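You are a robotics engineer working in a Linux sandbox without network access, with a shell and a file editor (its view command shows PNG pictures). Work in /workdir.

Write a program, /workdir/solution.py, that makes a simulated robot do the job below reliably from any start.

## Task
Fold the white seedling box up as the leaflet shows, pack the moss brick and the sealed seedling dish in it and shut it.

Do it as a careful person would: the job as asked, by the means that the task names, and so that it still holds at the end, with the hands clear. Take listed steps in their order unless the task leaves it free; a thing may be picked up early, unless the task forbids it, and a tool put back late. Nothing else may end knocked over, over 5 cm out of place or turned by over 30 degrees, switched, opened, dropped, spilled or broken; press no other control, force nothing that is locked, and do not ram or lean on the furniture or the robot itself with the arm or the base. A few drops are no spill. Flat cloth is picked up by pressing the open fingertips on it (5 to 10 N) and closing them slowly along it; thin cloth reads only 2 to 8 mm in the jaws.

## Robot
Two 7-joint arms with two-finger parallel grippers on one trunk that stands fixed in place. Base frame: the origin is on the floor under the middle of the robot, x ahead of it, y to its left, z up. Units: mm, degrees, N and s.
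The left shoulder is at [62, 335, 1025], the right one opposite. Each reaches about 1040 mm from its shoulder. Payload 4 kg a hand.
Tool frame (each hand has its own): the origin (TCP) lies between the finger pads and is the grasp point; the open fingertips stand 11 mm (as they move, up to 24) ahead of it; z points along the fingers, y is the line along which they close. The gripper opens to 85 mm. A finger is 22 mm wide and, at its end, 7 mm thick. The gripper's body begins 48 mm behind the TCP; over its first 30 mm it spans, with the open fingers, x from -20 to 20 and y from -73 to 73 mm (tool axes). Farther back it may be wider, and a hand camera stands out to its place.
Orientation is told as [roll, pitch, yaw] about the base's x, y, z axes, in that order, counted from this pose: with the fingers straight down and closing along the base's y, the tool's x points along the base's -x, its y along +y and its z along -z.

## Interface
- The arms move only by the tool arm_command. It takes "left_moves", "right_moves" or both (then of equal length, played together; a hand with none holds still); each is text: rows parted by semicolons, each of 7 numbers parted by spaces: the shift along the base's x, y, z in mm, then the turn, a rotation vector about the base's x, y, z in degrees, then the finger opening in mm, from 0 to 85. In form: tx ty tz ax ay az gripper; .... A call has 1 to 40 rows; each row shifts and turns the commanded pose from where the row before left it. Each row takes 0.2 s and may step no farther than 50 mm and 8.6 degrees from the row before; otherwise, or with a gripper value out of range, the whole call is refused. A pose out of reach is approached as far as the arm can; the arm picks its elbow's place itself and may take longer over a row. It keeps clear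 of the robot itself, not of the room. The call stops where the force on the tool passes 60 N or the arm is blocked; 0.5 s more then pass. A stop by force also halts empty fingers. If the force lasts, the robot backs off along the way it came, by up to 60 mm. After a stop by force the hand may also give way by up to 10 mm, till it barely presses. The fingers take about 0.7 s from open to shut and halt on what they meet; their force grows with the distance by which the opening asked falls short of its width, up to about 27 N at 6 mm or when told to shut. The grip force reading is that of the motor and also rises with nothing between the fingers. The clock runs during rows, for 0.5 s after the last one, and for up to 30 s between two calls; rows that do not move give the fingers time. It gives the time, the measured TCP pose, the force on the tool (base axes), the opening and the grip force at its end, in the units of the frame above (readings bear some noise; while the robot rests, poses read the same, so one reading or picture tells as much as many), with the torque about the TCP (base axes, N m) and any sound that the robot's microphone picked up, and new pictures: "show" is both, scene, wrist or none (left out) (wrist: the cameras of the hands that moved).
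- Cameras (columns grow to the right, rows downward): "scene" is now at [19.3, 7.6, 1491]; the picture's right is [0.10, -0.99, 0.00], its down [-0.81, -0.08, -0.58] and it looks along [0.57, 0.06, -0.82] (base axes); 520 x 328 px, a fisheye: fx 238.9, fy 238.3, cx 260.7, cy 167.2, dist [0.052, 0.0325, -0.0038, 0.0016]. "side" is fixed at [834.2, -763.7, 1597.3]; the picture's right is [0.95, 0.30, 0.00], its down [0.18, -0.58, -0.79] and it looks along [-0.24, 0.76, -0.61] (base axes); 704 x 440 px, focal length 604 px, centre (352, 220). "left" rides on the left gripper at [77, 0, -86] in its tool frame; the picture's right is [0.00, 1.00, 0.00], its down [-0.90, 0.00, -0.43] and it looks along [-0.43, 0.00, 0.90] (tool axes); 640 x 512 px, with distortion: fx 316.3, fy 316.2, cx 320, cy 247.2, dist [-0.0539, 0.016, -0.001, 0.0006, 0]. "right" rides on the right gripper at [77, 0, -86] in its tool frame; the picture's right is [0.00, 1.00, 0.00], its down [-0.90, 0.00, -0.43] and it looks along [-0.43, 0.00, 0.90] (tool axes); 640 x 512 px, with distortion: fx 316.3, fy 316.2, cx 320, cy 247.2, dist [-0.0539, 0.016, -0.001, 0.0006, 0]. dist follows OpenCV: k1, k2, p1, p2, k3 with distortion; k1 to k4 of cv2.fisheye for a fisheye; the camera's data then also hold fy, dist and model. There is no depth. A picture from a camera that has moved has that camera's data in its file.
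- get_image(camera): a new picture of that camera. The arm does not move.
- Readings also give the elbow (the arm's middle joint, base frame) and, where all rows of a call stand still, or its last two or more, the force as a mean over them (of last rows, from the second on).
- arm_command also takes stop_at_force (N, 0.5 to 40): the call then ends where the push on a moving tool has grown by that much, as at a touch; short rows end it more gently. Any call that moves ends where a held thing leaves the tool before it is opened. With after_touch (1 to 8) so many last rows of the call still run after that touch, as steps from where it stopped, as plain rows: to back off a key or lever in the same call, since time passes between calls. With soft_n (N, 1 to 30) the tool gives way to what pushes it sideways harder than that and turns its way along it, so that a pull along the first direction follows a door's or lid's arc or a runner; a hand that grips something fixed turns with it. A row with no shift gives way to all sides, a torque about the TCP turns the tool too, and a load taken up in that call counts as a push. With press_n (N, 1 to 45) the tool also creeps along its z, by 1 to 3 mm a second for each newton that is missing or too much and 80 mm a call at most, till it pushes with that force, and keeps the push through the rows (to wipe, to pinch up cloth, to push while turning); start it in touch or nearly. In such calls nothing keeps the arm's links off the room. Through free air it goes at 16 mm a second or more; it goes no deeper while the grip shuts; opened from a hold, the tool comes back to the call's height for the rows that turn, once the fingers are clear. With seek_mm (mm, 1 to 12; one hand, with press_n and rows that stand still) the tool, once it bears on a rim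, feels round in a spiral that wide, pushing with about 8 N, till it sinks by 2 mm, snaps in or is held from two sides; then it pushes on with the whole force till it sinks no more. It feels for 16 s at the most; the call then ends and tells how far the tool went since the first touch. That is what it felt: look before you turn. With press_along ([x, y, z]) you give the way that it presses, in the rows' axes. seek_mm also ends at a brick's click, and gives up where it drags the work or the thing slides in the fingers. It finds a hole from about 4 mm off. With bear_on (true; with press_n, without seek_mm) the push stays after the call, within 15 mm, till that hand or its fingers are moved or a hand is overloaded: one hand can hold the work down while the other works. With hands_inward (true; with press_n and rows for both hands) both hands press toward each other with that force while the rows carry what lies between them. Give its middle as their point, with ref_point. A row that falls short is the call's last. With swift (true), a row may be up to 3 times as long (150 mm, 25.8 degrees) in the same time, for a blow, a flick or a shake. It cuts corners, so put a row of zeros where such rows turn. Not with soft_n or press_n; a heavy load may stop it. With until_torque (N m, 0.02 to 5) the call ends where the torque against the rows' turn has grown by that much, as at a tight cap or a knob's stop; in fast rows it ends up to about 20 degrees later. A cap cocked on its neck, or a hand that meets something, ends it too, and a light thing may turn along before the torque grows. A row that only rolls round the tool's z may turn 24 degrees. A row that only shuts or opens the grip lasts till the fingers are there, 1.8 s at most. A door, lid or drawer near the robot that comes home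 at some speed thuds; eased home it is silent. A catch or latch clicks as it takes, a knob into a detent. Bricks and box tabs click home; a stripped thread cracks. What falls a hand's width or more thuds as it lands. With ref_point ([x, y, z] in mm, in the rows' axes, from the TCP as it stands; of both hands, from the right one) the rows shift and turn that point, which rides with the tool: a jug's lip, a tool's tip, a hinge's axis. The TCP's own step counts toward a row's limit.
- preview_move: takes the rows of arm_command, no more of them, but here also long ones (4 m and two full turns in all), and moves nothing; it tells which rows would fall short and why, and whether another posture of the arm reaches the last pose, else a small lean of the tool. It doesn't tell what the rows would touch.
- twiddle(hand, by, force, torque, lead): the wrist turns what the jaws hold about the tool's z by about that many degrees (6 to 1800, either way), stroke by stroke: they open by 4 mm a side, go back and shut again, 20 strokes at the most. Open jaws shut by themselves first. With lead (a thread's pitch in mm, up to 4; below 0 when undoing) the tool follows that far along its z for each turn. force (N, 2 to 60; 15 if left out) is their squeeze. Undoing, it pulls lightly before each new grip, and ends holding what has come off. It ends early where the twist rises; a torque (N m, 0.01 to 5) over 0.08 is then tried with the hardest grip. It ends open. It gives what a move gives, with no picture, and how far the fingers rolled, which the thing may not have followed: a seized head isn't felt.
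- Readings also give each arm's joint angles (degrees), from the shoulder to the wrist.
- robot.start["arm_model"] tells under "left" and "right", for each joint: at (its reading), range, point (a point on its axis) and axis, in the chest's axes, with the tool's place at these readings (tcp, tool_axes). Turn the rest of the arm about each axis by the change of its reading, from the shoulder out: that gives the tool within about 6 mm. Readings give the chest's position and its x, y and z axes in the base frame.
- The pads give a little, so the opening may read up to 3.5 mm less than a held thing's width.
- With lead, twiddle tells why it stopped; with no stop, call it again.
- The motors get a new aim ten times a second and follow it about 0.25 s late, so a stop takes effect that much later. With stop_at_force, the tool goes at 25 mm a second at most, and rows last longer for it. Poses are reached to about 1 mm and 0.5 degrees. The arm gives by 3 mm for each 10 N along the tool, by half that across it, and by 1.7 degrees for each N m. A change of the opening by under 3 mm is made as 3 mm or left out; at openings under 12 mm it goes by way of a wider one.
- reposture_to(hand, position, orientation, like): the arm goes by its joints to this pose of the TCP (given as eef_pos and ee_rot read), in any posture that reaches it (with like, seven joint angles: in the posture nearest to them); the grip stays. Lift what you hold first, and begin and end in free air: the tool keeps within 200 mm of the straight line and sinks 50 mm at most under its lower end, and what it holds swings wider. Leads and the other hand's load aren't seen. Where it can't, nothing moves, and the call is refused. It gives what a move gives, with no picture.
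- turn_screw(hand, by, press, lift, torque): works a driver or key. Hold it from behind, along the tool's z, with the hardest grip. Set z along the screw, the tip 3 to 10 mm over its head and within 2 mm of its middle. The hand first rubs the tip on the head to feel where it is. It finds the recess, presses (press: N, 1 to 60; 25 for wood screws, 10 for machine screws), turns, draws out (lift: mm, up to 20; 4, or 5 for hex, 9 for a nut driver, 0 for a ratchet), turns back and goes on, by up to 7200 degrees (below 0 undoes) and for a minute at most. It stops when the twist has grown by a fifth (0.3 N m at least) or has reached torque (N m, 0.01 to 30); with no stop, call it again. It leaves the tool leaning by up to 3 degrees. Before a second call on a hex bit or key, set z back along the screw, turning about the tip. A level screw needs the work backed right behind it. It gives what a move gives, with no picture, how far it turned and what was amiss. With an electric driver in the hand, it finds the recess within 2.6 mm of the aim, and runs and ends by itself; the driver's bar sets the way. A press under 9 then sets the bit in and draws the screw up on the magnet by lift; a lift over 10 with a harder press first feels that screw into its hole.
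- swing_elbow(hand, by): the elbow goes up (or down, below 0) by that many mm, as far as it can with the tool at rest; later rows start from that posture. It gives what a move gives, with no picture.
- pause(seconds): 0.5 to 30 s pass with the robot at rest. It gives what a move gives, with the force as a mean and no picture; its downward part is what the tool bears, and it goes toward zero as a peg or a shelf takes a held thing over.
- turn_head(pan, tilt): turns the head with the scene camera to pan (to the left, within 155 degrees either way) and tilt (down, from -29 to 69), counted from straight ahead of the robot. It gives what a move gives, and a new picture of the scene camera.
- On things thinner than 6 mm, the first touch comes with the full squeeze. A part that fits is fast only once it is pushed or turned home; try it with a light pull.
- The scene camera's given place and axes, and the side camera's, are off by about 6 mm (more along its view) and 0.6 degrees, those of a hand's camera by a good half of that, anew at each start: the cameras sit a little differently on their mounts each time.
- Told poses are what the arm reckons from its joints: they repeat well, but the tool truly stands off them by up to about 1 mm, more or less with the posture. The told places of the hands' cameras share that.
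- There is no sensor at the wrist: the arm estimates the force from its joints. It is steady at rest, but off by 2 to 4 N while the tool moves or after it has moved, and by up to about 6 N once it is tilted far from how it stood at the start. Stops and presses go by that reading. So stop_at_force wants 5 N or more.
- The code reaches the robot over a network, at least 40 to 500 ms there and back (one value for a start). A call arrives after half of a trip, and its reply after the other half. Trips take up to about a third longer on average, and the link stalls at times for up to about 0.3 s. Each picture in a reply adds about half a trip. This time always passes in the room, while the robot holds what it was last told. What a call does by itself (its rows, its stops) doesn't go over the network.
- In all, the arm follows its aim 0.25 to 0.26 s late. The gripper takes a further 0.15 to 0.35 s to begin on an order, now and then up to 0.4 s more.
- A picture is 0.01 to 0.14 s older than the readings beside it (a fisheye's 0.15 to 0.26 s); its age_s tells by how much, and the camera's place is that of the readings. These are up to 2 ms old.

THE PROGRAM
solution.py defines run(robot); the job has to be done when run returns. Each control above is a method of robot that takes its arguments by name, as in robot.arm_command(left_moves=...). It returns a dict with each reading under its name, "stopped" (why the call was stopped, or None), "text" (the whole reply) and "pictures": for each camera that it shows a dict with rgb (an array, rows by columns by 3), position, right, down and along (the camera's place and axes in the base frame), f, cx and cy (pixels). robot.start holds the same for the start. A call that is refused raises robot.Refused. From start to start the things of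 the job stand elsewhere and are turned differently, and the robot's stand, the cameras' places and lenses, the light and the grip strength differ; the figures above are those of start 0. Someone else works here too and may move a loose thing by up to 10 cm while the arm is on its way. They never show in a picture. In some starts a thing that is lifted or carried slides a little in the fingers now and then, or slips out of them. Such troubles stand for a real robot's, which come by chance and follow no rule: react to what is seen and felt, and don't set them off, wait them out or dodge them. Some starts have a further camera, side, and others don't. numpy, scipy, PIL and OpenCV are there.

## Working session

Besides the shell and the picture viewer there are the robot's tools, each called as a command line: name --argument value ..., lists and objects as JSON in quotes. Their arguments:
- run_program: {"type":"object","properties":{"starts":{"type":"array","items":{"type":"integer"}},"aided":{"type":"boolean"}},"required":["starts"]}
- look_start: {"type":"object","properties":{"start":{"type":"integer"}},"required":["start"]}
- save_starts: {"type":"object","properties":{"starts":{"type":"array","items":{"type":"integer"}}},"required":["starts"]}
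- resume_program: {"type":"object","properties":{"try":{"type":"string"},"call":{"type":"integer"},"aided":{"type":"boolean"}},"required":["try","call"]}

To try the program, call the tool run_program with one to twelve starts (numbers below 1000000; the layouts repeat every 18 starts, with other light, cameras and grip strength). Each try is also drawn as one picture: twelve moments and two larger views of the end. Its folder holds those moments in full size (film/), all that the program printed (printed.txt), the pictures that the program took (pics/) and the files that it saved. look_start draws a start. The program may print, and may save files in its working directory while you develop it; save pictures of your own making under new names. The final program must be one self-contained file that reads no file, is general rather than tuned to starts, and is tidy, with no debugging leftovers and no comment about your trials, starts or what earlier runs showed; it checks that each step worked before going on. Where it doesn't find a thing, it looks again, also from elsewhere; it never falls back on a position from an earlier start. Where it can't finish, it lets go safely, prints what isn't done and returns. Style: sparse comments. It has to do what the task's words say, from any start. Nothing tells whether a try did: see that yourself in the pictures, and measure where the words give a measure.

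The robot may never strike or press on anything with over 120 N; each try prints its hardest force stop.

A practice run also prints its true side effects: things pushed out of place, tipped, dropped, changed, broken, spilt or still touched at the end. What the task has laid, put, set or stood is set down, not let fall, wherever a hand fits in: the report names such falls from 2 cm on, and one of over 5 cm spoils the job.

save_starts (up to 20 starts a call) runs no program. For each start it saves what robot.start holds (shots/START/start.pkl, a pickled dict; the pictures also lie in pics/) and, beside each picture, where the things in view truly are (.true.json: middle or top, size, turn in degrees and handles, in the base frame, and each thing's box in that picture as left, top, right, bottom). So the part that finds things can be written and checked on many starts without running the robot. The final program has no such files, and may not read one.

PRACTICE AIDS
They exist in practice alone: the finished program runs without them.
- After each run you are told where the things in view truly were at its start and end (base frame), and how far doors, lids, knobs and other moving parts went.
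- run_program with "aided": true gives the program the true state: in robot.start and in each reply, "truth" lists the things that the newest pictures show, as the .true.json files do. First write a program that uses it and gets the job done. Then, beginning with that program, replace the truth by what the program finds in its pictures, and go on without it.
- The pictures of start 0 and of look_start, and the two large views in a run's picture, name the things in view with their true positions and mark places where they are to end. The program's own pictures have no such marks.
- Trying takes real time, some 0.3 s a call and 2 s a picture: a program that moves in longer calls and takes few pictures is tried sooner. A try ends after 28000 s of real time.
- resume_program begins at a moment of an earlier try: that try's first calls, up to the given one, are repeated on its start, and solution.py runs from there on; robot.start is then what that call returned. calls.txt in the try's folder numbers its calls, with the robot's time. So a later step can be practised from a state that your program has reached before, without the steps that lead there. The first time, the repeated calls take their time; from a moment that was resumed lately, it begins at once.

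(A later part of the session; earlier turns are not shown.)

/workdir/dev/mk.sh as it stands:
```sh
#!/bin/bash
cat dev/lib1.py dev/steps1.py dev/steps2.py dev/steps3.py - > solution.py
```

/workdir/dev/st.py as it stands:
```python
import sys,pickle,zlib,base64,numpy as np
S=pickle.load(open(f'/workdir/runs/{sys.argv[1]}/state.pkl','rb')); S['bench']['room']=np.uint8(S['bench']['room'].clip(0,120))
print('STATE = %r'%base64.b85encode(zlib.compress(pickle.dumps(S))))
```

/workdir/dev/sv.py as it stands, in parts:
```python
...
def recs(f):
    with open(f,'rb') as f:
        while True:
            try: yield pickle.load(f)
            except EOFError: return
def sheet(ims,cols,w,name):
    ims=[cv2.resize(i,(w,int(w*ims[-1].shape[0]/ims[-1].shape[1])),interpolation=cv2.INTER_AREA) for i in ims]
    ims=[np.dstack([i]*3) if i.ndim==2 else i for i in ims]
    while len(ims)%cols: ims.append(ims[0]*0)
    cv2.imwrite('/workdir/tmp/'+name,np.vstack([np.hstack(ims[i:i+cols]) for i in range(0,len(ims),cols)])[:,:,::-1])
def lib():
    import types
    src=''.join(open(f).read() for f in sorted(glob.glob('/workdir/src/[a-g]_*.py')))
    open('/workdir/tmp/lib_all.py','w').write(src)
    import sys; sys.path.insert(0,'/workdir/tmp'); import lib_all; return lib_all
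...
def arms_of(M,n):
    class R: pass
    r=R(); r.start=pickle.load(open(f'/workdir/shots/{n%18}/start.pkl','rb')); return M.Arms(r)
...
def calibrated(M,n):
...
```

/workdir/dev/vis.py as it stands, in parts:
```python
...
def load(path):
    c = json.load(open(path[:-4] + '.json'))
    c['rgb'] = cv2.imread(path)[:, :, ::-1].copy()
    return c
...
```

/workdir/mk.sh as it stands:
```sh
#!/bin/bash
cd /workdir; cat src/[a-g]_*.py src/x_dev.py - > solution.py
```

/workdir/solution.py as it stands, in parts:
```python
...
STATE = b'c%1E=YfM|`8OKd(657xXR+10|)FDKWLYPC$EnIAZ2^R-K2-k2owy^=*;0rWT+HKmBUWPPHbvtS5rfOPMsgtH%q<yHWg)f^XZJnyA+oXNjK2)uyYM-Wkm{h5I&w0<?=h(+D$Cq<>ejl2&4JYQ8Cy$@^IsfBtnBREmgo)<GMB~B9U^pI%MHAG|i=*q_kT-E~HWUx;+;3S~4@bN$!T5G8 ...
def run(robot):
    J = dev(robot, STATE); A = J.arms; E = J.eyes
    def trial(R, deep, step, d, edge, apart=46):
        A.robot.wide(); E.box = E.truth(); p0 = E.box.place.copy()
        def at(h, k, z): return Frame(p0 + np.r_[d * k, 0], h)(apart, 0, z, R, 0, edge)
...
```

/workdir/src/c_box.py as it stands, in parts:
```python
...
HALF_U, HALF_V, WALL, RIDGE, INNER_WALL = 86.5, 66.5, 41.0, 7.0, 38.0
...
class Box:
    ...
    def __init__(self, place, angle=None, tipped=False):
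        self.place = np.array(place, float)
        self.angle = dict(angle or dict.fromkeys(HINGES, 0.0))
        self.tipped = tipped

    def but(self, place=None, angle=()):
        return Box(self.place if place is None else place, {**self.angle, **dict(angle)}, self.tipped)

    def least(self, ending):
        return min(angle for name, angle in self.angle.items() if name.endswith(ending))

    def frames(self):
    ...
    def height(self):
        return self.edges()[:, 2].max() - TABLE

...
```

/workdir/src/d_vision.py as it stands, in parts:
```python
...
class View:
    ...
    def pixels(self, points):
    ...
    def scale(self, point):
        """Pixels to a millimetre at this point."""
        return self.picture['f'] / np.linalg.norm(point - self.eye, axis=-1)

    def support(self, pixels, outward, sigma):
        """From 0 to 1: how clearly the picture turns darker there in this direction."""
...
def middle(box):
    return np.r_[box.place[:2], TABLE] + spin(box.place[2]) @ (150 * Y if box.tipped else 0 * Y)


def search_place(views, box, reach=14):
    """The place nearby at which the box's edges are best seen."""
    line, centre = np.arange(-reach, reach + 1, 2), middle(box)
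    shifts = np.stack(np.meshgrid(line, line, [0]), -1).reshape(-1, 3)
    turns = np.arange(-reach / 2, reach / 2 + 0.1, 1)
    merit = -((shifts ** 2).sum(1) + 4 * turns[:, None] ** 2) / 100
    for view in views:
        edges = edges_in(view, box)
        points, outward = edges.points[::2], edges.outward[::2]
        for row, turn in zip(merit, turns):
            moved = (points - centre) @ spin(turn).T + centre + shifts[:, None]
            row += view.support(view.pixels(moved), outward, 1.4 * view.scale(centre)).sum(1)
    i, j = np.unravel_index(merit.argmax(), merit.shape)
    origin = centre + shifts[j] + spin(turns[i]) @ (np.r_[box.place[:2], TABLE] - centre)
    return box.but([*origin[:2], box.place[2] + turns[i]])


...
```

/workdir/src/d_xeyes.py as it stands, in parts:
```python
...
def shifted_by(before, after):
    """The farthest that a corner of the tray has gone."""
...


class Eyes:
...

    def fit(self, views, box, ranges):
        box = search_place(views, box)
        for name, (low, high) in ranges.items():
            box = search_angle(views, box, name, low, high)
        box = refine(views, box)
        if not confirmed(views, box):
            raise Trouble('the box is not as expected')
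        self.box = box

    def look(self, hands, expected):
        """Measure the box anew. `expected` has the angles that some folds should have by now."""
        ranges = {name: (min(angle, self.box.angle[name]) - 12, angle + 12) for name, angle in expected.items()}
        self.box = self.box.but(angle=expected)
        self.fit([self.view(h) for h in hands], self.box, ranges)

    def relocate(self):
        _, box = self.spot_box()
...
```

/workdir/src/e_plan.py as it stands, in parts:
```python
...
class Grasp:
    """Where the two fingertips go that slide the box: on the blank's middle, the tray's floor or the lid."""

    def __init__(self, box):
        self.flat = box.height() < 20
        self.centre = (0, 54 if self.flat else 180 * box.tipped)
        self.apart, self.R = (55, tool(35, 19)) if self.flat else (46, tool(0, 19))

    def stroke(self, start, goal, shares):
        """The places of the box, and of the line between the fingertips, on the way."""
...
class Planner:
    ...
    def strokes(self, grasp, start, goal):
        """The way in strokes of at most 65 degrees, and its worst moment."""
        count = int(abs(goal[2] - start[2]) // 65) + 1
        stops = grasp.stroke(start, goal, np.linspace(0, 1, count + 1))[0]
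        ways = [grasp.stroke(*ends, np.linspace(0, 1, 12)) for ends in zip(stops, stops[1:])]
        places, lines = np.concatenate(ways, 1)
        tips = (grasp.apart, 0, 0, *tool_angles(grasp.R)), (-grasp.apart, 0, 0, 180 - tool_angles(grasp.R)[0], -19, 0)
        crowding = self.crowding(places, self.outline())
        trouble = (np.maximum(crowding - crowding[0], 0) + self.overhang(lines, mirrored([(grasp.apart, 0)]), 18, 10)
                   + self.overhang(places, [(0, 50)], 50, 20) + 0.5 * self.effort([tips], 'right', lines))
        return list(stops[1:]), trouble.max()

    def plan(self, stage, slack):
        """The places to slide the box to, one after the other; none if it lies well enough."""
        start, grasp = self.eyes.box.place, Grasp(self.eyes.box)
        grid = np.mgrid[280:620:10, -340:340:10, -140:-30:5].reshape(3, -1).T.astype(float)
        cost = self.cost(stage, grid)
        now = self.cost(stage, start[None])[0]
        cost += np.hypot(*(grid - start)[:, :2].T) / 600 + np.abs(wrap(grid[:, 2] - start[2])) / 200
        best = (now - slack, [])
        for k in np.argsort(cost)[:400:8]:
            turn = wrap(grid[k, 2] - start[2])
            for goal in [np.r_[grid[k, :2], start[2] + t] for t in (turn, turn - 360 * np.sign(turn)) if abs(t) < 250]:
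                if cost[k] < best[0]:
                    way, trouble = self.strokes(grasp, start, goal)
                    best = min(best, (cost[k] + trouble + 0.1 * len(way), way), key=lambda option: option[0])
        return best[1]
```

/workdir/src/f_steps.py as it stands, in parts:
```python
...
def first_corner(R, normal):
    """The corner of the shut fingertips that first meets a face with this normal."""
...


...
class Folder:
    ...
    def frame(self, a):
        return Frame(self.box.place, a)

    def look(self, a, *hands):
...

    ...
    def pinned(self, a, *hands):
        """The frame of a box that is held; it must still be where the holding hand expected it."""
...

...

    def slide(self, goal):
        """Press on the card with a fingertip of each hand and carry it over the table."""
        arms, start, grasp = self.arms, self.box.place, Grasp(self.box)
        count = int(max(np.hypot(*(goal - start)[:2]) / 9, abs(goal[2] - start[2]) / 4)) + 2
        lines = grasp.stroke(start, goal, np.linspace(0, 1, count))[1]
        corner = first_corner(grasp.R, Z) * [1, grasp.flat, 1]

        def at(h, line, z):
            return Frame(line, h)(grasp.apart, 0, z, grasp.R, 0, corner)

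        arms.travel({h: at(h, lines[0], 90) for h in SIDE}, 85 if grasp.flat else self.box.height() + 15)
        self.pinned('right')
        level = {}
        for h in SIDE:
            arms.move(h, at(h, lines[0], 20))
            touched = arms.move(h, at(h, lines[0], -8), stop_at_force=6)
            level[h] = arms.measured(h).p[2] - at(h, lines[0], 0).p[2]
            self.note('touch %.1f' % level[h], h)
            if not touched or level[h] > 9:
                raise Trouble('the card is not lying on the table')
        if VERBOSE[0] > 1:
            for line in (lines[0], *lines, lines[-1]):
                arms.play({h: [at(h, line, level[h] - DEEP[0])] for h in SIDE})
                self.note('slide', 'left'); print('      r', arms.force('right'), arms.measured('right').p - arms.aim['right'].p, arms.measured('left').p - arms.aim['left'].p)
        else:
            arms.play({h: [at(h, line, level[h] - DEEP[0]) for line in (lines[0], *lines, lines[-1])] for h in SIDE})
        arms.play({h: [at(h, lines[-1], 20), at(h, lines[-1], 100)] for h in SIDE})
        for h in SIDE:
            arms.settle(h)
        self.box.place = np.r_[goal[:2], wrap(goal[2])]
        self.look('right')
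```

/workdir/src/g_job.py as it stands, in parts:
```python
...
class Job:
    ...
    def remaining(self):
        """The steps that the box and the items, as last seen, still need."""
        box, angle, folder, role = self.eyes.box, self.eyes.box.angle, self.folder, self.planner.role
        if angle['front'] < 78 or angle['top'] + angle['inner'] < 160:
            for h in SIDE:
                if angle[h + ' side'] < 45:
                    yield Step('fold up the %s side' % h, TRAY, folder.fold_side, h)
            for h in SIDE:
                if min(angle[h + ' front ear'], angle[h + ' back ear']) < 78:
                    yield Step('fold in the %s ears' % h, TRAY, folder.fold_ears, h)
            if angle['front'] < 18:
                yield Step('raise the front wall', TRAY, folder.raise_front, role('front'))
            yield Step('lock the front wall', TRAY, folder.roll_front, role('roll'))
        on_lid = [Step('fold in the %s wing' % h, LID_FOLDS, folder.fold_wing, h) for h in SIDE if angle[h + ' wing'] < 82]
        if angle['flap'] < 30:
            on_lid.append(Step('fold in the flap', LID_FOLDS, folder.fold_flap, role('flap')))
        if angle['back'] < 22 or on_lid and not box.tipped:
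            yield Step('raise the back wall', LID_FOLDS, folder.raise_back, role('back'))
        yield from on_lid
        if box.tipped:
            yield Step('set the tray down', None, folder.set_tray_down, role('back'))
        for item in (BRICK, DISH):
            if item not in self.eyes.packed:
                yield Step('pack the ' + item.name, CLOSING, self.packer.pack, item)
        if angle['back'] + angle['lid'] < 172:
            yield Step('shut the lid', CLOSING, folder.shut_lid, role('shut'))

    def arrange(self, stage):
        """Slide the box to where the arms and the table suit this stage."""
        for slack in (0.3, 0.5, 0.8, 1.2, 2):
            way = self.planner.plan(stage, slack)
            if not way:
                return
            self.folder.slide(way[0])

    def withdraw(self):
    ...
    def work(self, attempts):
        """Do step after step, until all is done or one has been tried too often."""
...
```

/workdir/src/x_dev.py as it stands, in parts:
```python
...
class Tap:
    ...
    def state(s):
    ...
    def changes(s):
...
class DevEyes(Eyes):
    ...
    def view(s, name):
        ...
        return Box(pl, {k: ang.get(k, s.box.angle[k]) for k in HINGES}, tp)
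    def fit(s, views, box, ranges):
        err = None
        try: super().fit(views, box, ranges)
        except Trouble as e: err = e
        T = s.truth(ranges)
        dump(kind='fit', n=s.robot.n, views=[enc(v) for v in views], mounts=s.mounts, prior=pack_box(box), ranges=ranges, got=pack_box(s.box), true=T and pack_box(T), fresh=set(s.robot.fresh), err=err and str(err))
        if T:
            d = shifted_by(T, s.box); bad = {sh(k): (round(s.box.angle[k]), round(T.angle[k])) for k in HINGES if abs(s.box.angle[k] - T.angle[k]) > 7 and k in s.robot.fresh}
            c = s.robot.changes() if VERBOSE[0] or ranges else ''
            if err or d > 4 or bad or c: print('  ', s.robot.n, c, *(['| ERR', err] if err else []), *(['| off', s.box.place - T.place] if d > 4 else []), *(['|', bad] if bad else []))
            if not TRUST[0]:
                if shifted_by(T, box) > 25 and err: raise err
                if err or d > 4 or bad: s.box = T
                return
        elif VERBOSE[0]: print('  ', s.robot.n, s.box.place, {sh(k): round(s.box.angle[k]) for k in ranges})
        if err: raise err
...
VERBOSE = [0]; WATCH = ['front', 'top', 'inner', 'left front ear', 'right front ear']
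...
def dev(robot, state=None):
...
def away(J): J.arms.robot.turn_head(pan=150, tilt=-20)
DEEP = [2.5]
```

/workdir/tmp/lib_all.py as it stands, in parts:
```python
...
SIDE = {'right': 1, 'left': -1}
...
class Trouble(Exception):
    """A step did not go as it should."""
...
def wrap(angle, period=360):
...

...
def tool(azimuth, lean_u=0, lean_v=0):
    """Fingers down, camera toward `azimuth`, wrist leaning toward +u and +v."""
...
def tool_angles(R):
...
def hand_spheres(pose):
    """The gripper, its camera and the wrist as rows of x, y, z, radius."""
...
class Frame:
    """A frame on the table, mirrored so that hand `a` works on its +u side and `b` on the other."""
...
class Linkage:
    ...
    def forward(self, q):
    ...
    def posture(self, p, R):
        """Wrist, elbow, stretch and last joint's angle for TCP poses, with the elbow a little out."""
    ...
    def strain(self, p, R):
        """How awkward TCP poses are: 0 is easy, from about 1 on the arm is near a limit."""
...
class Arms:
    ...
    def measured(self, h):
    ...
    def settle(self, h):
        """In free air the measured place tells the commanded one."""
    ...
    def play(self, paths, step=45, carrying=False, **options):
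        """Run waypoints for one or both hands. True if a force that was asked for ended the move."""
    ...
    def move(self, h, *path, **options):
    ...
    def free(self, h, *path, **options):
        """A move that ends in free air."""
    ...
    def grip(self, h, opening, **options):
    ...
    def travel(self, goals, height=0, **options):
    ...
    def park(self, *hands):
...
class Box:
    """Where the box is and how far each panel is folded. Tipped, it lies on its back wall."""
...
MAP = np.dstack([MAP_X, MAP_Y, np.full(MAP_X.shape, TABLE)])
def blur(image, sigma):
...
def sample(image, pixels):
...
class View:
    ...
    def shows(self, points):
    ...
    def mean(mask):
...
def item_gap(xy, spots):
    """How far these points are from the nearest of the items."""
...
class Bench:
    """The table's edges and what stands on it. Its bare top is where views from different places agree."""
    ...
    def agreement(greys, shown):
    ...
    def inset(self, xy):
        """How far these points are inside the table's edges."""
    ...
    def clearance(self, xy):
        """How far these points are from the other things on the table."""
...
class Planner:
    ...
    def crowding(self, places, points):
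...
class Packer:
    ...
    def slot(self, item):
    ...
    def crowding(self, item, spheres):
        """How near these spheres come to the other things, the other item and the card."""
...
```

```bash
cd /workdir; python3 - <<'E'
s=open('src/f_steps.py').read()
a=s.index("    def slide(self, goal):")
s=s[:a]+'''    def slide(self, goal):
        """Press on the card with a fingertip of each hand and draw it over the table. It lags behind them."""
        arms, start, grasp = self.arms, self.box.place, Grasp(self.box)
        count = int(max(np.hypot(*(goal - start)[:2]) / 6, abs(goal[2] - start[2]) / 3)) + 2
        lines = grasp.stroke(start, goal, np.linspace(0, 1, count))[1]

        def at(h, line, z):
            return Frame(line, h)(grasp.apart, 0, z, grasp.R, 0, first_corner(grasp.R, Z))

        arms.travel({h: at(h, lines[0], 90) for h in SIDE}, 85 if grasp.flat else self.box.height() + 15)
        self.pinned('right')
        level = {}
        for h in SIDE:
            arms.move(h, at(h, lines[0], 20))
            touched = arms.move(h, at(h, lines[0], -8), stop_at_force=6)
            level[h] = arms.measured(h).p[2] - at(h, lines[0], 0).p[2]
            if not touched or level[h] > 9:
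                raise Trouble('the card is not lying on the table')
        arms.play({h: [at(h, line, level[h] - 3) for line in (lines[0], *lines, lines[-1])] for h in SIDE})
        arms.play({h: [at(h, lines[-1], 20), at(h, lines[-1], 140)] for h in SIDE})
        for h in SIDE:
            arms.settle(h)
        self.box.place = grasp.stroke(start, goal, np.array([0.72]))[0][0]
        self.eyes.look(SIDE, {}, 40)

    def drag(self, goal):
        """Take the locked tray by a side wall and draw it over the table."""
        arms = self.arms

        def on_side(h, place, z, g):
            return Frame(place, h)(HALF_U, -15, z, tool(90), g)

        h = min(SIDE, key=lambda h: sum(arms.linkage[h].strain(*on_side(h, place, 60, 0)[:2]) for place in (self.box.place, goal)))
        arms.park(self.frame(h).b)
        arms.travel({h: on_side(h, self.box.place, 110, 24)}, self.box.height() + 15)
        self.pinned(h, h)
        arms.move(h, on_side(h, self.box.place, 55, 24))
        if arms.move(h, on_side(h, self.box.place, 27, 24), stop_at_force=8):
            raise Trouble('a finger has come down on something')
        arms.grip(h, 0)
        arms.move(h, *[on_side(h, place, 27, 0) for place in np.linspace(self.box.place, goal, 9)], step=20)
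        arms.grip(h, 24)
        arms.free(h, on_side(h, goal, 110, 24))
        self.box.place = goal
        self.look(h, h)
'''
open('src/f_steps.py','w').write(s)

s=open('src/e_plan.py').read()
s=s.replace('''    def __init__(self, box):
        self.flat = box.height() < 20
        self.centre = (0, 54 if self.flat else 180 * box.tipped)
        self.apart, self.R = (55, tool(35, 19)) if self.flat else (46, tool(0, 19))
''','''    R = tool(35, 19)

    def __init__(self, box):
        self.flat = box.height() < 20
        self.centre, self.apart = ((0, 54), 55) if self.flat else ((0, 180 * box.tipped), 46)
''')
s=s.replace('''        """The way in strokes of at most 65 degrees, and its worst moment."""
        count = int(abs(goal[2] - start[2]) // 65) + 1
''','''        """The way in short strokes, and its worst moment."""
        count = int(max(abs(goal[2] - start[2]) / 65, np.hypot(*(goal - start)[:2]) / 130)) + 1
''')
s=s.replace('''        tips = (grasp.apart, 0, 0, *tool_angles(grasp.R)), (-grasp.apart, 0, 0, 180 - tool_angles(grasp.R)[0], -19, 0)
''','''        tips = (grasp.apart, 0, 0, 35, 19, 0), (-grasp.apart, 0, 0, 145, -19, 0)
''')
s=s.replace("def plan(self, stage, slack):","def plan(self, stage):").replace("best = (now - slack, [])","best = (now - 0.3, [])")
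open('src/e_plan.py','w').write(s)

s=open('src/g_job.py').read()
s=s.replace('''        for slack in (0.3, 0.5, 0.8, 1.2, 2):
            way = self.planner.plan(stage, slack)
            if not way:
                return
            self.folder.slide(way[0])
''','''        for _ in range(12):
            way, box = self.planner.plan(stage), self.eyes.box
            if not way:
                return
            (self.folder.drag if box.locked() and not box.tipped else self.folder.slide)(way[0])
''')
s=s.replace("if angle['front'] < 78 or angle['top'] + angle['inner'] < 160:","if not box.locked():")
open('src/g_job.py','w').write(s)

s=open('src/c_box.py').read()
s=s.replace('''    def least(self, ending):
        return min(angle for name, angle in self.angle.items() if name.endswith(ending))
''','''    def locked(self):
        return self.angle['front'] > 78 and self.angle['top'] + self.angle['inner'] > 160
''')
s=s.replace("        self.place = np.array(place, float)\n","        self.place = np.array([place[0], place[1], wrap(place[2])], float)\n")
open('src/c_box.py','w').write(s)

s=open('src/d_vision.py').read()
s=s.replace('''    line, centre = np.arange(-reach, reach + 1, 2), middle(box)
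    shifts = np.stack(np.meshgrid(line, line, [0]), -1).reshape(-1, 3)
    turns = np.arange(-reach / 2, reach / 2 + 0.1, 1)
    merit = -((shifts ** 2).sum(1) + 4 * turns[:, None] ** 2) / 100
''','''    line, centre = np.linspace(-reach, reach, 15 if reach < 20 else 27), middle(box)
    shifts, turns = np.stack(np.meshgrid(line, line, [0]), -1).reshape(-1, 3), line / 2
    merit = -2 * ((shifts ** 2).sum(1) + 4 * turns[:, None] ** 2) / reach ** 2
''')
s=s.replace("row += view.support(view.pixels(moved), outward, 1.4 * view.scale(centre)).sum(1)","row += view.support(view.pixels(moved), outward, 0.7 * (line[1] - line[0]) * view.scale(centre)).sum(1)")
s=s.replace("    return box.but([*origin[:2], box.place[2] + turns[i]])","    box = box.but([*origin[:2], box.place[2] + turns[i]])\n    return search_place(views, box) if reach > 14 else box")
open('src/d_vision.py','w').write(s)

s=open('src/d_xeyes.py').read()
s=s.replace('''    def fit(self, views, box, ranges):
        box = search_place(views, box)''','''    def fit(self, views, box, ranges, reach=14):
        box = search_place(views, box, reach)''')
s=s.replace("def look(self, hands, expected):","def look(self, hands, expected, reach=14):").replace("self.box, ranges)\n\n    def relocate","self.box, ranges, reach)\n\n    def relocate")
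open('src/d_xeyes.py','w').write(s)

s=open('src/x_dev.py').read()
s=s.replace("def fit(s, views, box, ranges):","def fit(s, views, box, ranges, reach=14):").replace("super().fit(views, box, ranges)","super().fit(views, box, ranges, reach)").replace("ranges=ranges, got","ranges=ranges, reach=reach, got")
s=s.replace("if shifted_by(T, box) > 25 and err: raise err","if shifted_by(T, box) > 25 + 2 * (reach - 14) and err: raise err")
s=s.replace("c = s.robot.changes() if VERBOSE[0] or ranges else ''","c = s.robot.changes() if VERBOSE[0] or ranges or reach > 14 else ''")
s=s.replace("DEEP = [2.5]\n","")
open('src/x_dev.py','w').write(s)
E
grep -n "least(" src/*.py; grep -n "plan(" src/*.py dev/mock.py
sed -i 's/self.box.place = goal$/self.eyes.box = self.box.but(goal)/; s/self.box.place = grasp.stroke(start, goal, np.array(\[0.72\]))\[0\]\[0\]/self.eyes.box = self.box.but(grasp.stroke(start, goal, np.array([0.72]))[0][0])/' src/f_steps.py
cat dev/mock.py | head -60; python3 dev/mock.py 19 2>&1 | tail -30
```

```text
src/e_plan.py:118:    def plan(self, stage):
src/g_job.py:45:            way, box = self.planner.plan(stage), self.eyes.box
import sys, pickle, json, glob, importlib.util, numpy as np, time
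sys.path.insert(0,'/workdir/dev'); import sv
from scipy.spatial.transform import Rotation as Rot
spec=importlib.util.spec_from_file_location('sol','/workdir/solution.py'); M=importlib.util.module_from_spec(spec); spec.loader.exec_module(M)
class Robot:
    class Refused(Exception): pass
    def __init__(s,n):
        s.start=pickle.load(open(f'/workdir/shots/{n%18}/start.pkl','rb'))
        s.r=dict(s.start); s.A=M.Arms(s); s.rows=0
    def upd(s,h,p,R,g):
        s.r[h+'_eef_pos']=list(p); s.r[h+'_ee_rot']=list(Rot.from_matrix(R@M.RPY_ZERO).as_euler('xyz',degrees=True))
        s.r[h+'_grip_width']=max(g,9.2) if g<1 and p[2]<800 else g+6 if g in (41,47) else g
        _,_,st,roll=s.A.linkage[h].posture(p,R)
        s.r[h+'_joint angles']=list(s.r[h+'_joint angles'][:6])+[roll]
        if st>720 or abs(roll)>170: print('  mock:',h,'stretch %.0f roll %.0f'%(st,roll),p.round())
    def arm_command(s,**kw):
        s.r['stopped']=None
        for h in ('left','right'):
            if h+'_moves' in kw:
                rows=np.array([[float(x) for x in r.split()] for r in kw[h+'_moves'].split(';')])
                assert len(rows)<=40 and np.linalg.norm(rows[:,:3],axis=1).max()<=50 and np.linalg.norm(rows[:,3:6],axis=1).max()<=8.6 and 0<=rows[:,6].min() and rows[:,6].max()<=85
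                p=np.array(s.r[h+'_eef_pos']); R=Rot.from_euler('xyz',s.r[h+'_ee_rot'],degrees=True).as_matrix()@M.RPY_ZERO
                for r in rows: p=p+r[:3]; R=Rot.from_rotvec(r[3:6],degrees=True).as_matrix()@R
                if kw.get('stop_at_force')==6 and rows[-1,6]==0: s.r['stopped']='as much as was asked'; p[2]+=10
                s.upd(h,p,R,rows[-1,6])
        json.dumps(kw); s.r['clock']+=0.2*len(rows)+0.5
        return dict(s.r)
    def __getattr__(s,k): return lambda **kw: (json.dumps(kw),dict(s.r))[1]
import os; os.chdir('/tmp')
for n in map(int,sys.argv[1:]):
    def survey(E):
        V,E.box=sv.calibrated(M,n); T=V[-1].picture['things']
        E.spots={i:np.r_[T[k]['centre'][:2],T[k]['yaw']] for i,k in ((M.BRICK,'moss brick'),(M.DISH,'sealed seedling dish'))}
        E.bench=M.Bench(V,E.box,E.spots); E.arms.park(*M.SIDE)
    def look(E,hands,expected): E.box=E.box.but(angle=expected)
    M.Eyes.survey=survey; M.Eyes.look=look; M.Eyes.relocate=lambda E:None; M.Eyes.find=lambda E,i,h:E.spots[i]
    t0=time.time(); print('==',n); M.run(Robot(n)); print('%.0fs cpu'%(time.time()-t0))
== 19
Traceback (most recent call last):
  File "/workdir/dev/mock.py", line 37, in <module>
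    t0=time.time(); print('==',n); M.run(Robot(n)); print('%.0fs cpu'%(time.time()-t0))
                                   ~~~~~^^^^^^^^^^
  File "/workdir/solution.py", line 1828, in run
    J = dev(robot, STATE); A = J.arms; E = J.eyes
  File "/workdir/solution.py", line 1821, in dev
    E.packed = {i for i in E.spots if J.packer.fits(i, E.spots[i])}
                                      ~~~~~~~~~~~~~^^^^^^^^^^^^^^^
  File "/workdir/solution.py", line 1519, in fits
    local = (laid_out(spot[None], rim)[0] - box.place[:2]) @ spin(box.place[2])[:2, :2]
                                            ^^^^^^^^^
AttributeError: 'NoneType' object has no attribute 'place'
```

```bash
cd /workdir; sed -i 's/def look(E,hands,expected):/def look(E,hands,expected,reach=0):/' dev/mock.py
./mk.sh <<'E'
def run(robot): dev(robot).run()
E
python3 dev/mock.py 19 2>&1 | tail -20
(python3 dev/st.py 069_start13; cat <<'E'
def run(robot):
    J = dev(robot, STATE); VERBOSE[0] = 1
    try: J.work(Counter())
    except Trouble as e: print(e)
    away(J)
E
) | ./mk.sh
```

```text
== 19
43 72s fold up the right side right [530.  99. -84.]
53 89s fold up the left side left [530.  99. -84.]
63 105s fold in the right ears right [530.  99. -84.]
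71 120s fold in the left ears left [530.  99. -84.]
79 134s raise the front wall right [530.  99. -84.]
100 157s lock the front wall right [530.  99. -84.]
140 206s raise the back wall right [430.  90. -75.]
146 220s fold in the right wing right [430.  90. -75.]
156 239s fold in the left wing left [430.  90. -75.]
166 256s fold in the flap right [430.  90. -75.]
177 275s set the tray down right [430.  90. -75.]
181 283s pack the moss brick  [430.  90. -75.]
   right 29.0 105.00000000000001 -30
191 302s pack the seedling dish  [430.  90. -75.]
   right 95.0 105.00000000000001 0
201 319s shut the lid right [430.  90. -75.]
The box is folded, packed and shut.
45s cpu
```

resume_program --try "runs/069_start13" --call 194 --aided true

```text
start 13: the program ran to its end; ended at 521 s after 75 calls; force stops 0; side effects: none; picture: runs/084_start13/film.png
truly, at the start (base frame, mm): white seedling box middle [478.0, 129.0, 741.0], turned -78.0 degrees; moss brick middle [712.0, -54.0, 748.0], turned 27.0 degrees; white seedling box inside top [479.0, 129.0, 743.0], turned -78.0 degrees; sealed seedling dish middle [546.0, -74.0, 748.0], turned 115.0 degrees; white seedling box right side middle [500.0, 24.0, 741.0], turned to 0.0 degrees (shut 90.0, open 0.0); red vent plug middle [728.0, -170.0, 750.0], turned 135.0 degrees; white seedling box right front ear middle [413.0, 6.0, 741.0], turned to -0.0 degrees (shut 90.0, open 0.0); white seedling box left side middle [456.0, 234.0, 741.0], turned to 0.0 degrees (shut 90.0, open 0.0); white seedling box right back ear middle [584.0, 42.0, 741.0], turned to 0.0 degrees (shut 90.0, open 0.0); white seedling box left back ear middle [541.0, 251.0, 741.0], turned to 0.0 degrees (shut 90.0, open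 0.0); white seedling box left front ear middle [369.0, 216.0, 741.0], turned to -0.0 degrees (shut 90.0, open 0.0); white seedling box back wall middle [563.0, 147.0, 741.0], turned to -0.0 degrees (shut 90.0, open 0.0); red vent plug middle [774.0, -216.0, 750.0], turned 135.0 degrees; white seedling box left lid wing middle [626.0, 259.0, 741.0], turned to 0.0 degrees (shut 90.0, open 0.0); white seedling box front wall middle [392.0, 111.0, 741.0], turned to -0.0 degrees (shut 90.0, open 0.0); white seedling box right lid wing middle [666.0, 69.0, 741.0], turned to 0.0 degrees (shut 90.0, open 0.0)
truly, at the end (base frame, mm): white seedling box middle [429.0, 90.0, 741.0], turned -75.0 degrees; moss brick middle [712.0, -54.0, 748.0], turned 27.0 degrees; white seedling box inside top [431.0, 91.0, 743.0], turned -75.0 degrees; sealed seedling dish middle [546.0, -74.0, 748.0], turned 115.0 degrees; white seedling box right lid wing middle [590.0, 49.0, 814.0], turned to 89.0 degrees (shut 90.0, open 0.0); red vent plug middle [728.0, -170.0, 750.0], turned 135.0 degrees; white seedling box lid flap middle [626.0, 144.0, 851.0], turned to 45.4 degrees (shut 90.0, open 0.0); clear dome middle [880.0, -95.0, 790.0], turned -45.0 degrees; red vent plug middle [774.0, -216.0, 750.0], turned 135.0 degrees; white seedling box lid middle [575.0, 130.0, 800.0], turned to 0.2 degrees (shut 90.0, open 0.0); white seedling box right back ear middle [509.0, 46.0, 762.0], turned to 85.2 degrees (shut 90.0, open 0.0); black gauge tube middle [845.0, -244.0, 762.0], turned 135.0 degrees; orange float middle [795.0, -293.0, 773.0], turned 135.0 degrees; white seedling box right side middle [452.0, 6.0, 762.0], turned to 88.9 degrees (shut 90.0, open 0.0); white seedling box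 back wall middle [510.0, 112.0, 753.0], turned to 34.6 degrees (shut 90.0, open 0.0); white seedling box left lid wing middle [547.0, 207.0, 814.0], turned to 89.9 degrees (shut 90.0, open 0.0)
truly, parts that move: white seedling box right side turns from 90 (shut) to 0 (open) degrees: 0 at the start, 0 to 89.1 on the way, 88.9 at the end; white seedling box right front ear turns from 90 (shut) to 0 (open) degrees: -0 at the start, -0 to 89.5 on the way, 89.5 at the end; white seedling box left side turns from 90 (shut) to 0 (open) degrees: 0 at the start, 0 to 89.1 on the way, 88.9 at the end; white seedling box right back ear turns from 90 (shut) to 0 (open) degrees: 0 at the start, 0 to 85.8 on the way, 85.2 at the end; white seedling box left back ear turns from 90 (shut) to 0 (open) degrees: 0 at the start, 0 to 86.3 on the way, 85.7 at the end; white seedling box left front ear turns from 90 (shut) to 0 (open) degrees: -0 at the start, -0 to 89.5 on the way, 89.5 at the end; white seedling box back wall turns from 90 (shut) to 0 (open) degrees: -0 at the start, -0.2 to 34.6 on the way, 34.6 at the end; white seedling box left lid wing turns from 90 (shut) to 0 (open) degrees: 0 at the start, 0 to 172 on the way, 89.9 at the end
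   4 @508,112,-88 FRO 89 INN 91 lbe 86 lfe 90 ls 89 rbe 86 rfe 90 rs 89 TOP 88
   11 @429,90,-75 
11 392s raise the back wall right [430.  90. -75.]
   23 BAC 34
23 416s fold in the right wing right [430.  91. -75.]
   37 @430,90,-75 rw 89 | {'rw': (48, 89)}
37 444s fold in the left wing left [430.  90. -75.]
   51 lw 90
51 469s fold in the flap right [430.  91. -75.]
   67 FLA 45
67 498s set the tray down right [431.  92. -75.]
   72 @429,90,-75 
72 508s pack the moss brick  [429.  90. -75.]
   right 27.0 104.98027252064557 0
  !! 74 right hand out of reach, approached as far as the arm can: row 9 (row 9: joint 4 at its end (1 is at the shoulder); short by 7.0 mm and 0.0 degrees)
a pose is out of reach
```

```bash
cd /workdir; python3 - <<'E'
import sys; sys.path.insert(0,'dev'); import sv, numpy as np
M=sv.lib(); A=sv.arms_of(M,13); L=A.linkage['right']
print(L.upper,L.fore,L.hand,L.shoulder,L.range)
q=L.zero.copy(); q[3]=L.range[3,0]; p=L.forward(q)[2]; print(np.linalg.norm(p[5]-p[1])); q[3]=L.range[3,1]; p=L.forward(q)[2]; print(np.linalg.norm(p[5]-p[1]))
for lean in (0,-10,-20,-30):
  P=M.Packer.grasp(M.BRICK,(712,-54),27,lean)
  print(lean,[L.posture(P.p+z*M.Z,P.R)[2].round() for z in (0,90,170)])
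E
grep -v "^$" runs/084_start13/printed.txt | tail -3
```

```text
420.7757716409061 314.51055626163014 309.5000323101759 [  59.8 -335.5 1024.9] [[-175.  175.]
 [-126.  126.]
 [-175.  175.]
 [   2.  145.]
 [-175.  175.]
 [-117.  117.]
 [-175.  175.]]
735.0800882841219
240.30012803139596
0 [np.float64(712.0), np.float64(724.0), np.float64(744.0)]
-10 [np.float64(656.0), np.float64(668.0), np.float64(689.0)]
-20 [np.float64(600.0), np.float64(612.0), np.float64(633.0)]
-30 [np.float64(548.0), np.float64(557.0), np.float64(577.0)]
   right 27.0 104.98027252064557 0
  !! 74 right hand out of reach, approached as far as the arm can: row 9 (row 9: joint 4 at its end (1 is at the shoulder); short by 7.0 mm and 0.0 degrees)
a pose is out of reach
```

View /workdir/runs/084_start13/film.png

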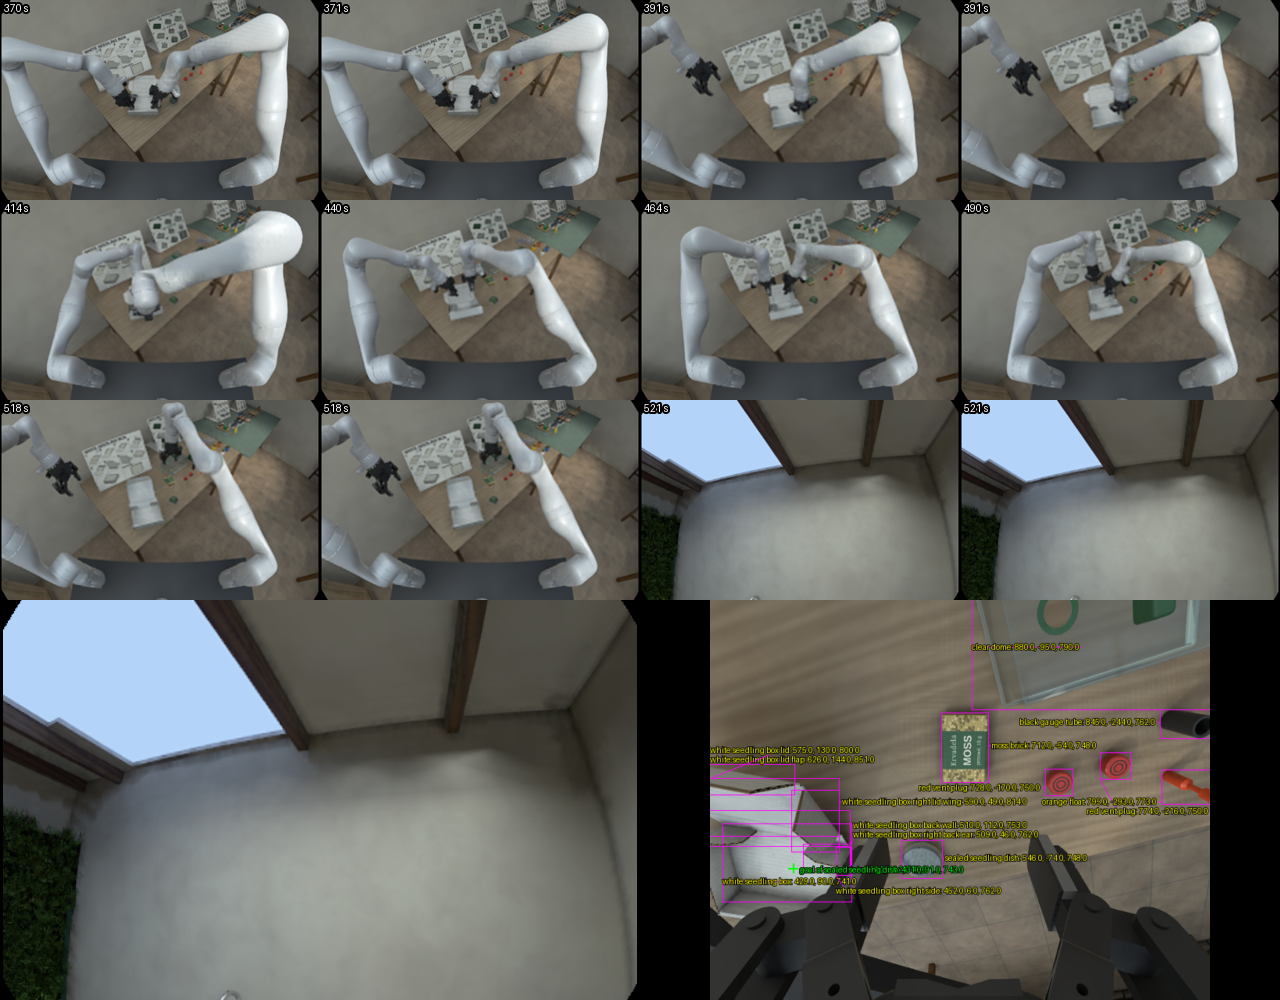

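```bash
cd /workdir; cat >> dev/sv.py <<'E'
def job_from(M,run,n,k=-1):
    class R:
        class Refused(Exception): pass
    r=R(); r.start=pickle.load(open(f'/workdir/shots/{n%18}/start.pkl','rb')); J=M.Job(r); E=J.eyes
    S=pickle.load(open(f'/workdir/runs/{run}/state.pkl','rb')); E.mounts=S['mounts']; E.bench=M.Bench.__new__(M.Bench); E.bench.__dict__.update(S['bench'])
    E.spots={i:S['spots'][i.name] for i in (M.BRICK,M.DISH)}
    return J
E
python3 - <<'E'
import sys; sys.path.insert(0,'dev'); import sv, numpy as np
M=sv.lib(); J=sv.job_from(M,'069_start13',13); r=[r for r in sv.recs('runs/084_start13/looks2.pkl')][-1]
J.eyes.box=M.Box(*r['true']); P=J.packer; print(J.eyes.spots)
for lean in (0,10,-10,-20,-30):
  for xy,az in ((J.eyes.spots[M.BRICK],27),(P.slot(M.BRICK),105),(P.slot(M.BRICK),-75)):
    pose=P.grasp(M.BRICK,xy,az,lean); p,R,_=pose
    print(lean,az,J.arms.linkage['right'].strain(np.array([p,p+90*M.Z]),R).round(2),P.crowding(M.BRICK,M.hand_spheres(pose)).round(2),end=' | ')
  print()
E
```

```text
{Item(name='moss brick', length=75, width=48, slot=-33): array([710., -52.,  24.]), Item(name='seedling dish', length=54, width=54, slot=42): array([546., -72.,   0.])}
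0 27 [0.65 1.15] 1.98 | 0 105 [0. 0.] 0.0 | 0 -75 [0.28 0.18] 0.0 | 
10 27 [4.19 5.22] 2.25 | 10 105 [0.05 0.05] 0.0 | 10 -75 [0.12 0.06] 0.0 | 
-10 27 [0. 0.] 4.04 | -10 105 [0. 0.] 0.0 | -10 -75 [0.42 0.3 ] 0.0 | 
-20 27 [0. 0.] 4.97 | -20 105 [0. 0.] 0.0 | -20 -75 [0.82 0.69] 0.0 | 
-30 27 [0. 0.] 4.41 | -30 105 [0. 0.] 0.0 | -30 -75 [1.6  1.64] 0.0 | 
```

```bash
cd /workdir; python3 - <<'E'
import sys; sys.path.insert(0,'dev'); import sv, numpy as np, cv2
M=sv.lib(); J=sv.job_from(M,'069_start13',13); r=[r for r in sv.recs('runs/084_start13/looks2.pkl')][-1]
J.eyes.box=M.Box(*r['true']); P=J.packer; B=J.eyes.bench
ims=[]
def pic(B,spots,V=None):
    im=np.dstack([np.uint8(B.room.clip(0,100)*2.5)]*3); im[B.room==0]=(255,0,0)
    if V is not None:
        im=np.uint8(0.4*im+0.6*M.sample(V.rgb,V.pixels(M.MAP)))
    im[(M.item_gap(M.MAP[...,:2],spots)<0)]=(0,200,0); im[np.abs(B.inset(M.MAP[...,:2]))<3]=(0,0,255)
    return sv.up(im)
ims.append(pic(B,J.eyes.spots))
for n in (19,20,22,24,7):
    V,box=sv.calibrated(M,n); T=V[-1].picture['things']
    spots={i:np.r_[T[k]['centre'][:2],T[k]['yaw']] for i,k in ((M.BRICK,'moss brick'),(M.DISH,'sealed seedling dish'))}
    ims.append(pic(M.Bench(V[:1]+V[3:],box,spots),spots,V[0]))
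sv.sheet(ims,2,700,'a.png')
pose=P.grasp(M.BRICK,J.eyes.spots[M.BRICK],27,-10); S=M.hand_spheres(pose)
print(np.c_[S,B.clearance(S[:,:2])-S[:,3],S[:,2]-S[:,3]-740].round()[[3,7,15,19,24,25,26,-1]])
E
```

```text
Traceback (most recent call last):
  File "<stdin>", line 18, in <module>
IndexError: index 25 is out of bounds for axis 0 with size 25
```

View /workdir/tmp/a.png

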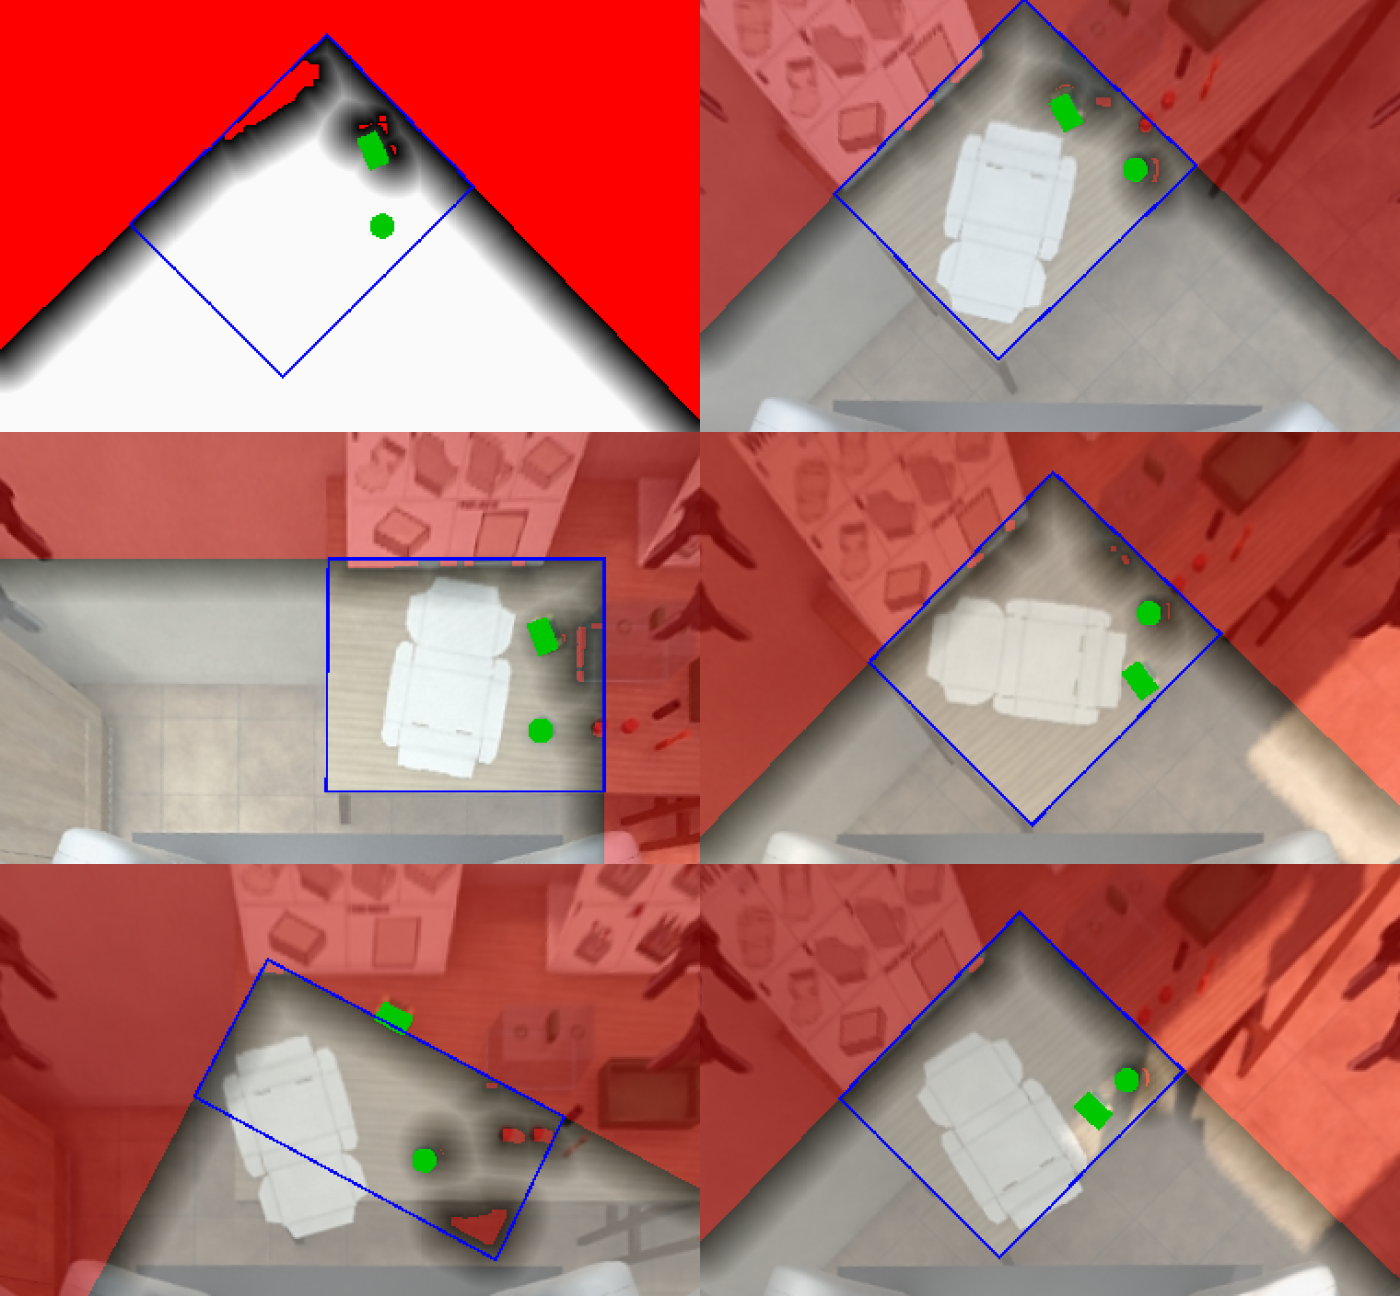

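```bash
cd /workdir; cat > tmp/bench_t.py <<'E'
import sys; sys.path.insert(0,'dev'); import sv, numpy as np, cv2
M=sv.lib(); ims=[]
for n in sv.SURV:
    V,box=sv.calibrated(M,n); T=V[-1].picture['things']
    if n==24: print([v.name for v in V])
    spots={i:np.r_[T[k]['centre'][:2],T[k]['yaw']] for i,k in ((M.BRICK,'moss brick'),(M.DISH,'sealed seedling dish'))}
    W=V[:1]+V[3:]
    B=M.Bench(W,box,spots)
    shown=np.float32([v.shows(M.MAP) for v in W]); logs=np.array([np.log(M.sample(M.blur(v.rgb,1),v.pixels(M.MAP))+10) for v in W])
    ag=B.agreement(logs.mean(3),shown)
    im=np.uint8(0.5*np.dstack([ag.clip(0,1)*255]*3)+0.5*M.sample(V[0].rgb,V[0].pixels(M.MAP)))
    im[B.room==0,0]=255
    im[(M.item_gap(M.MAP[...,:2],spots)<0)]=(0,200,0); im[np.abs(B.inset(M.MAP[...,:2]))<3]=(0,0,255)
    ims.append(sv.up(im))
sv.sheet(ims,3,520,'a.png')
E
python3 tmp/bench_t.py
```

```text
['scene', 'left', 'right', 'right', 'right', 'right', 'left', 'left', 'left']
```

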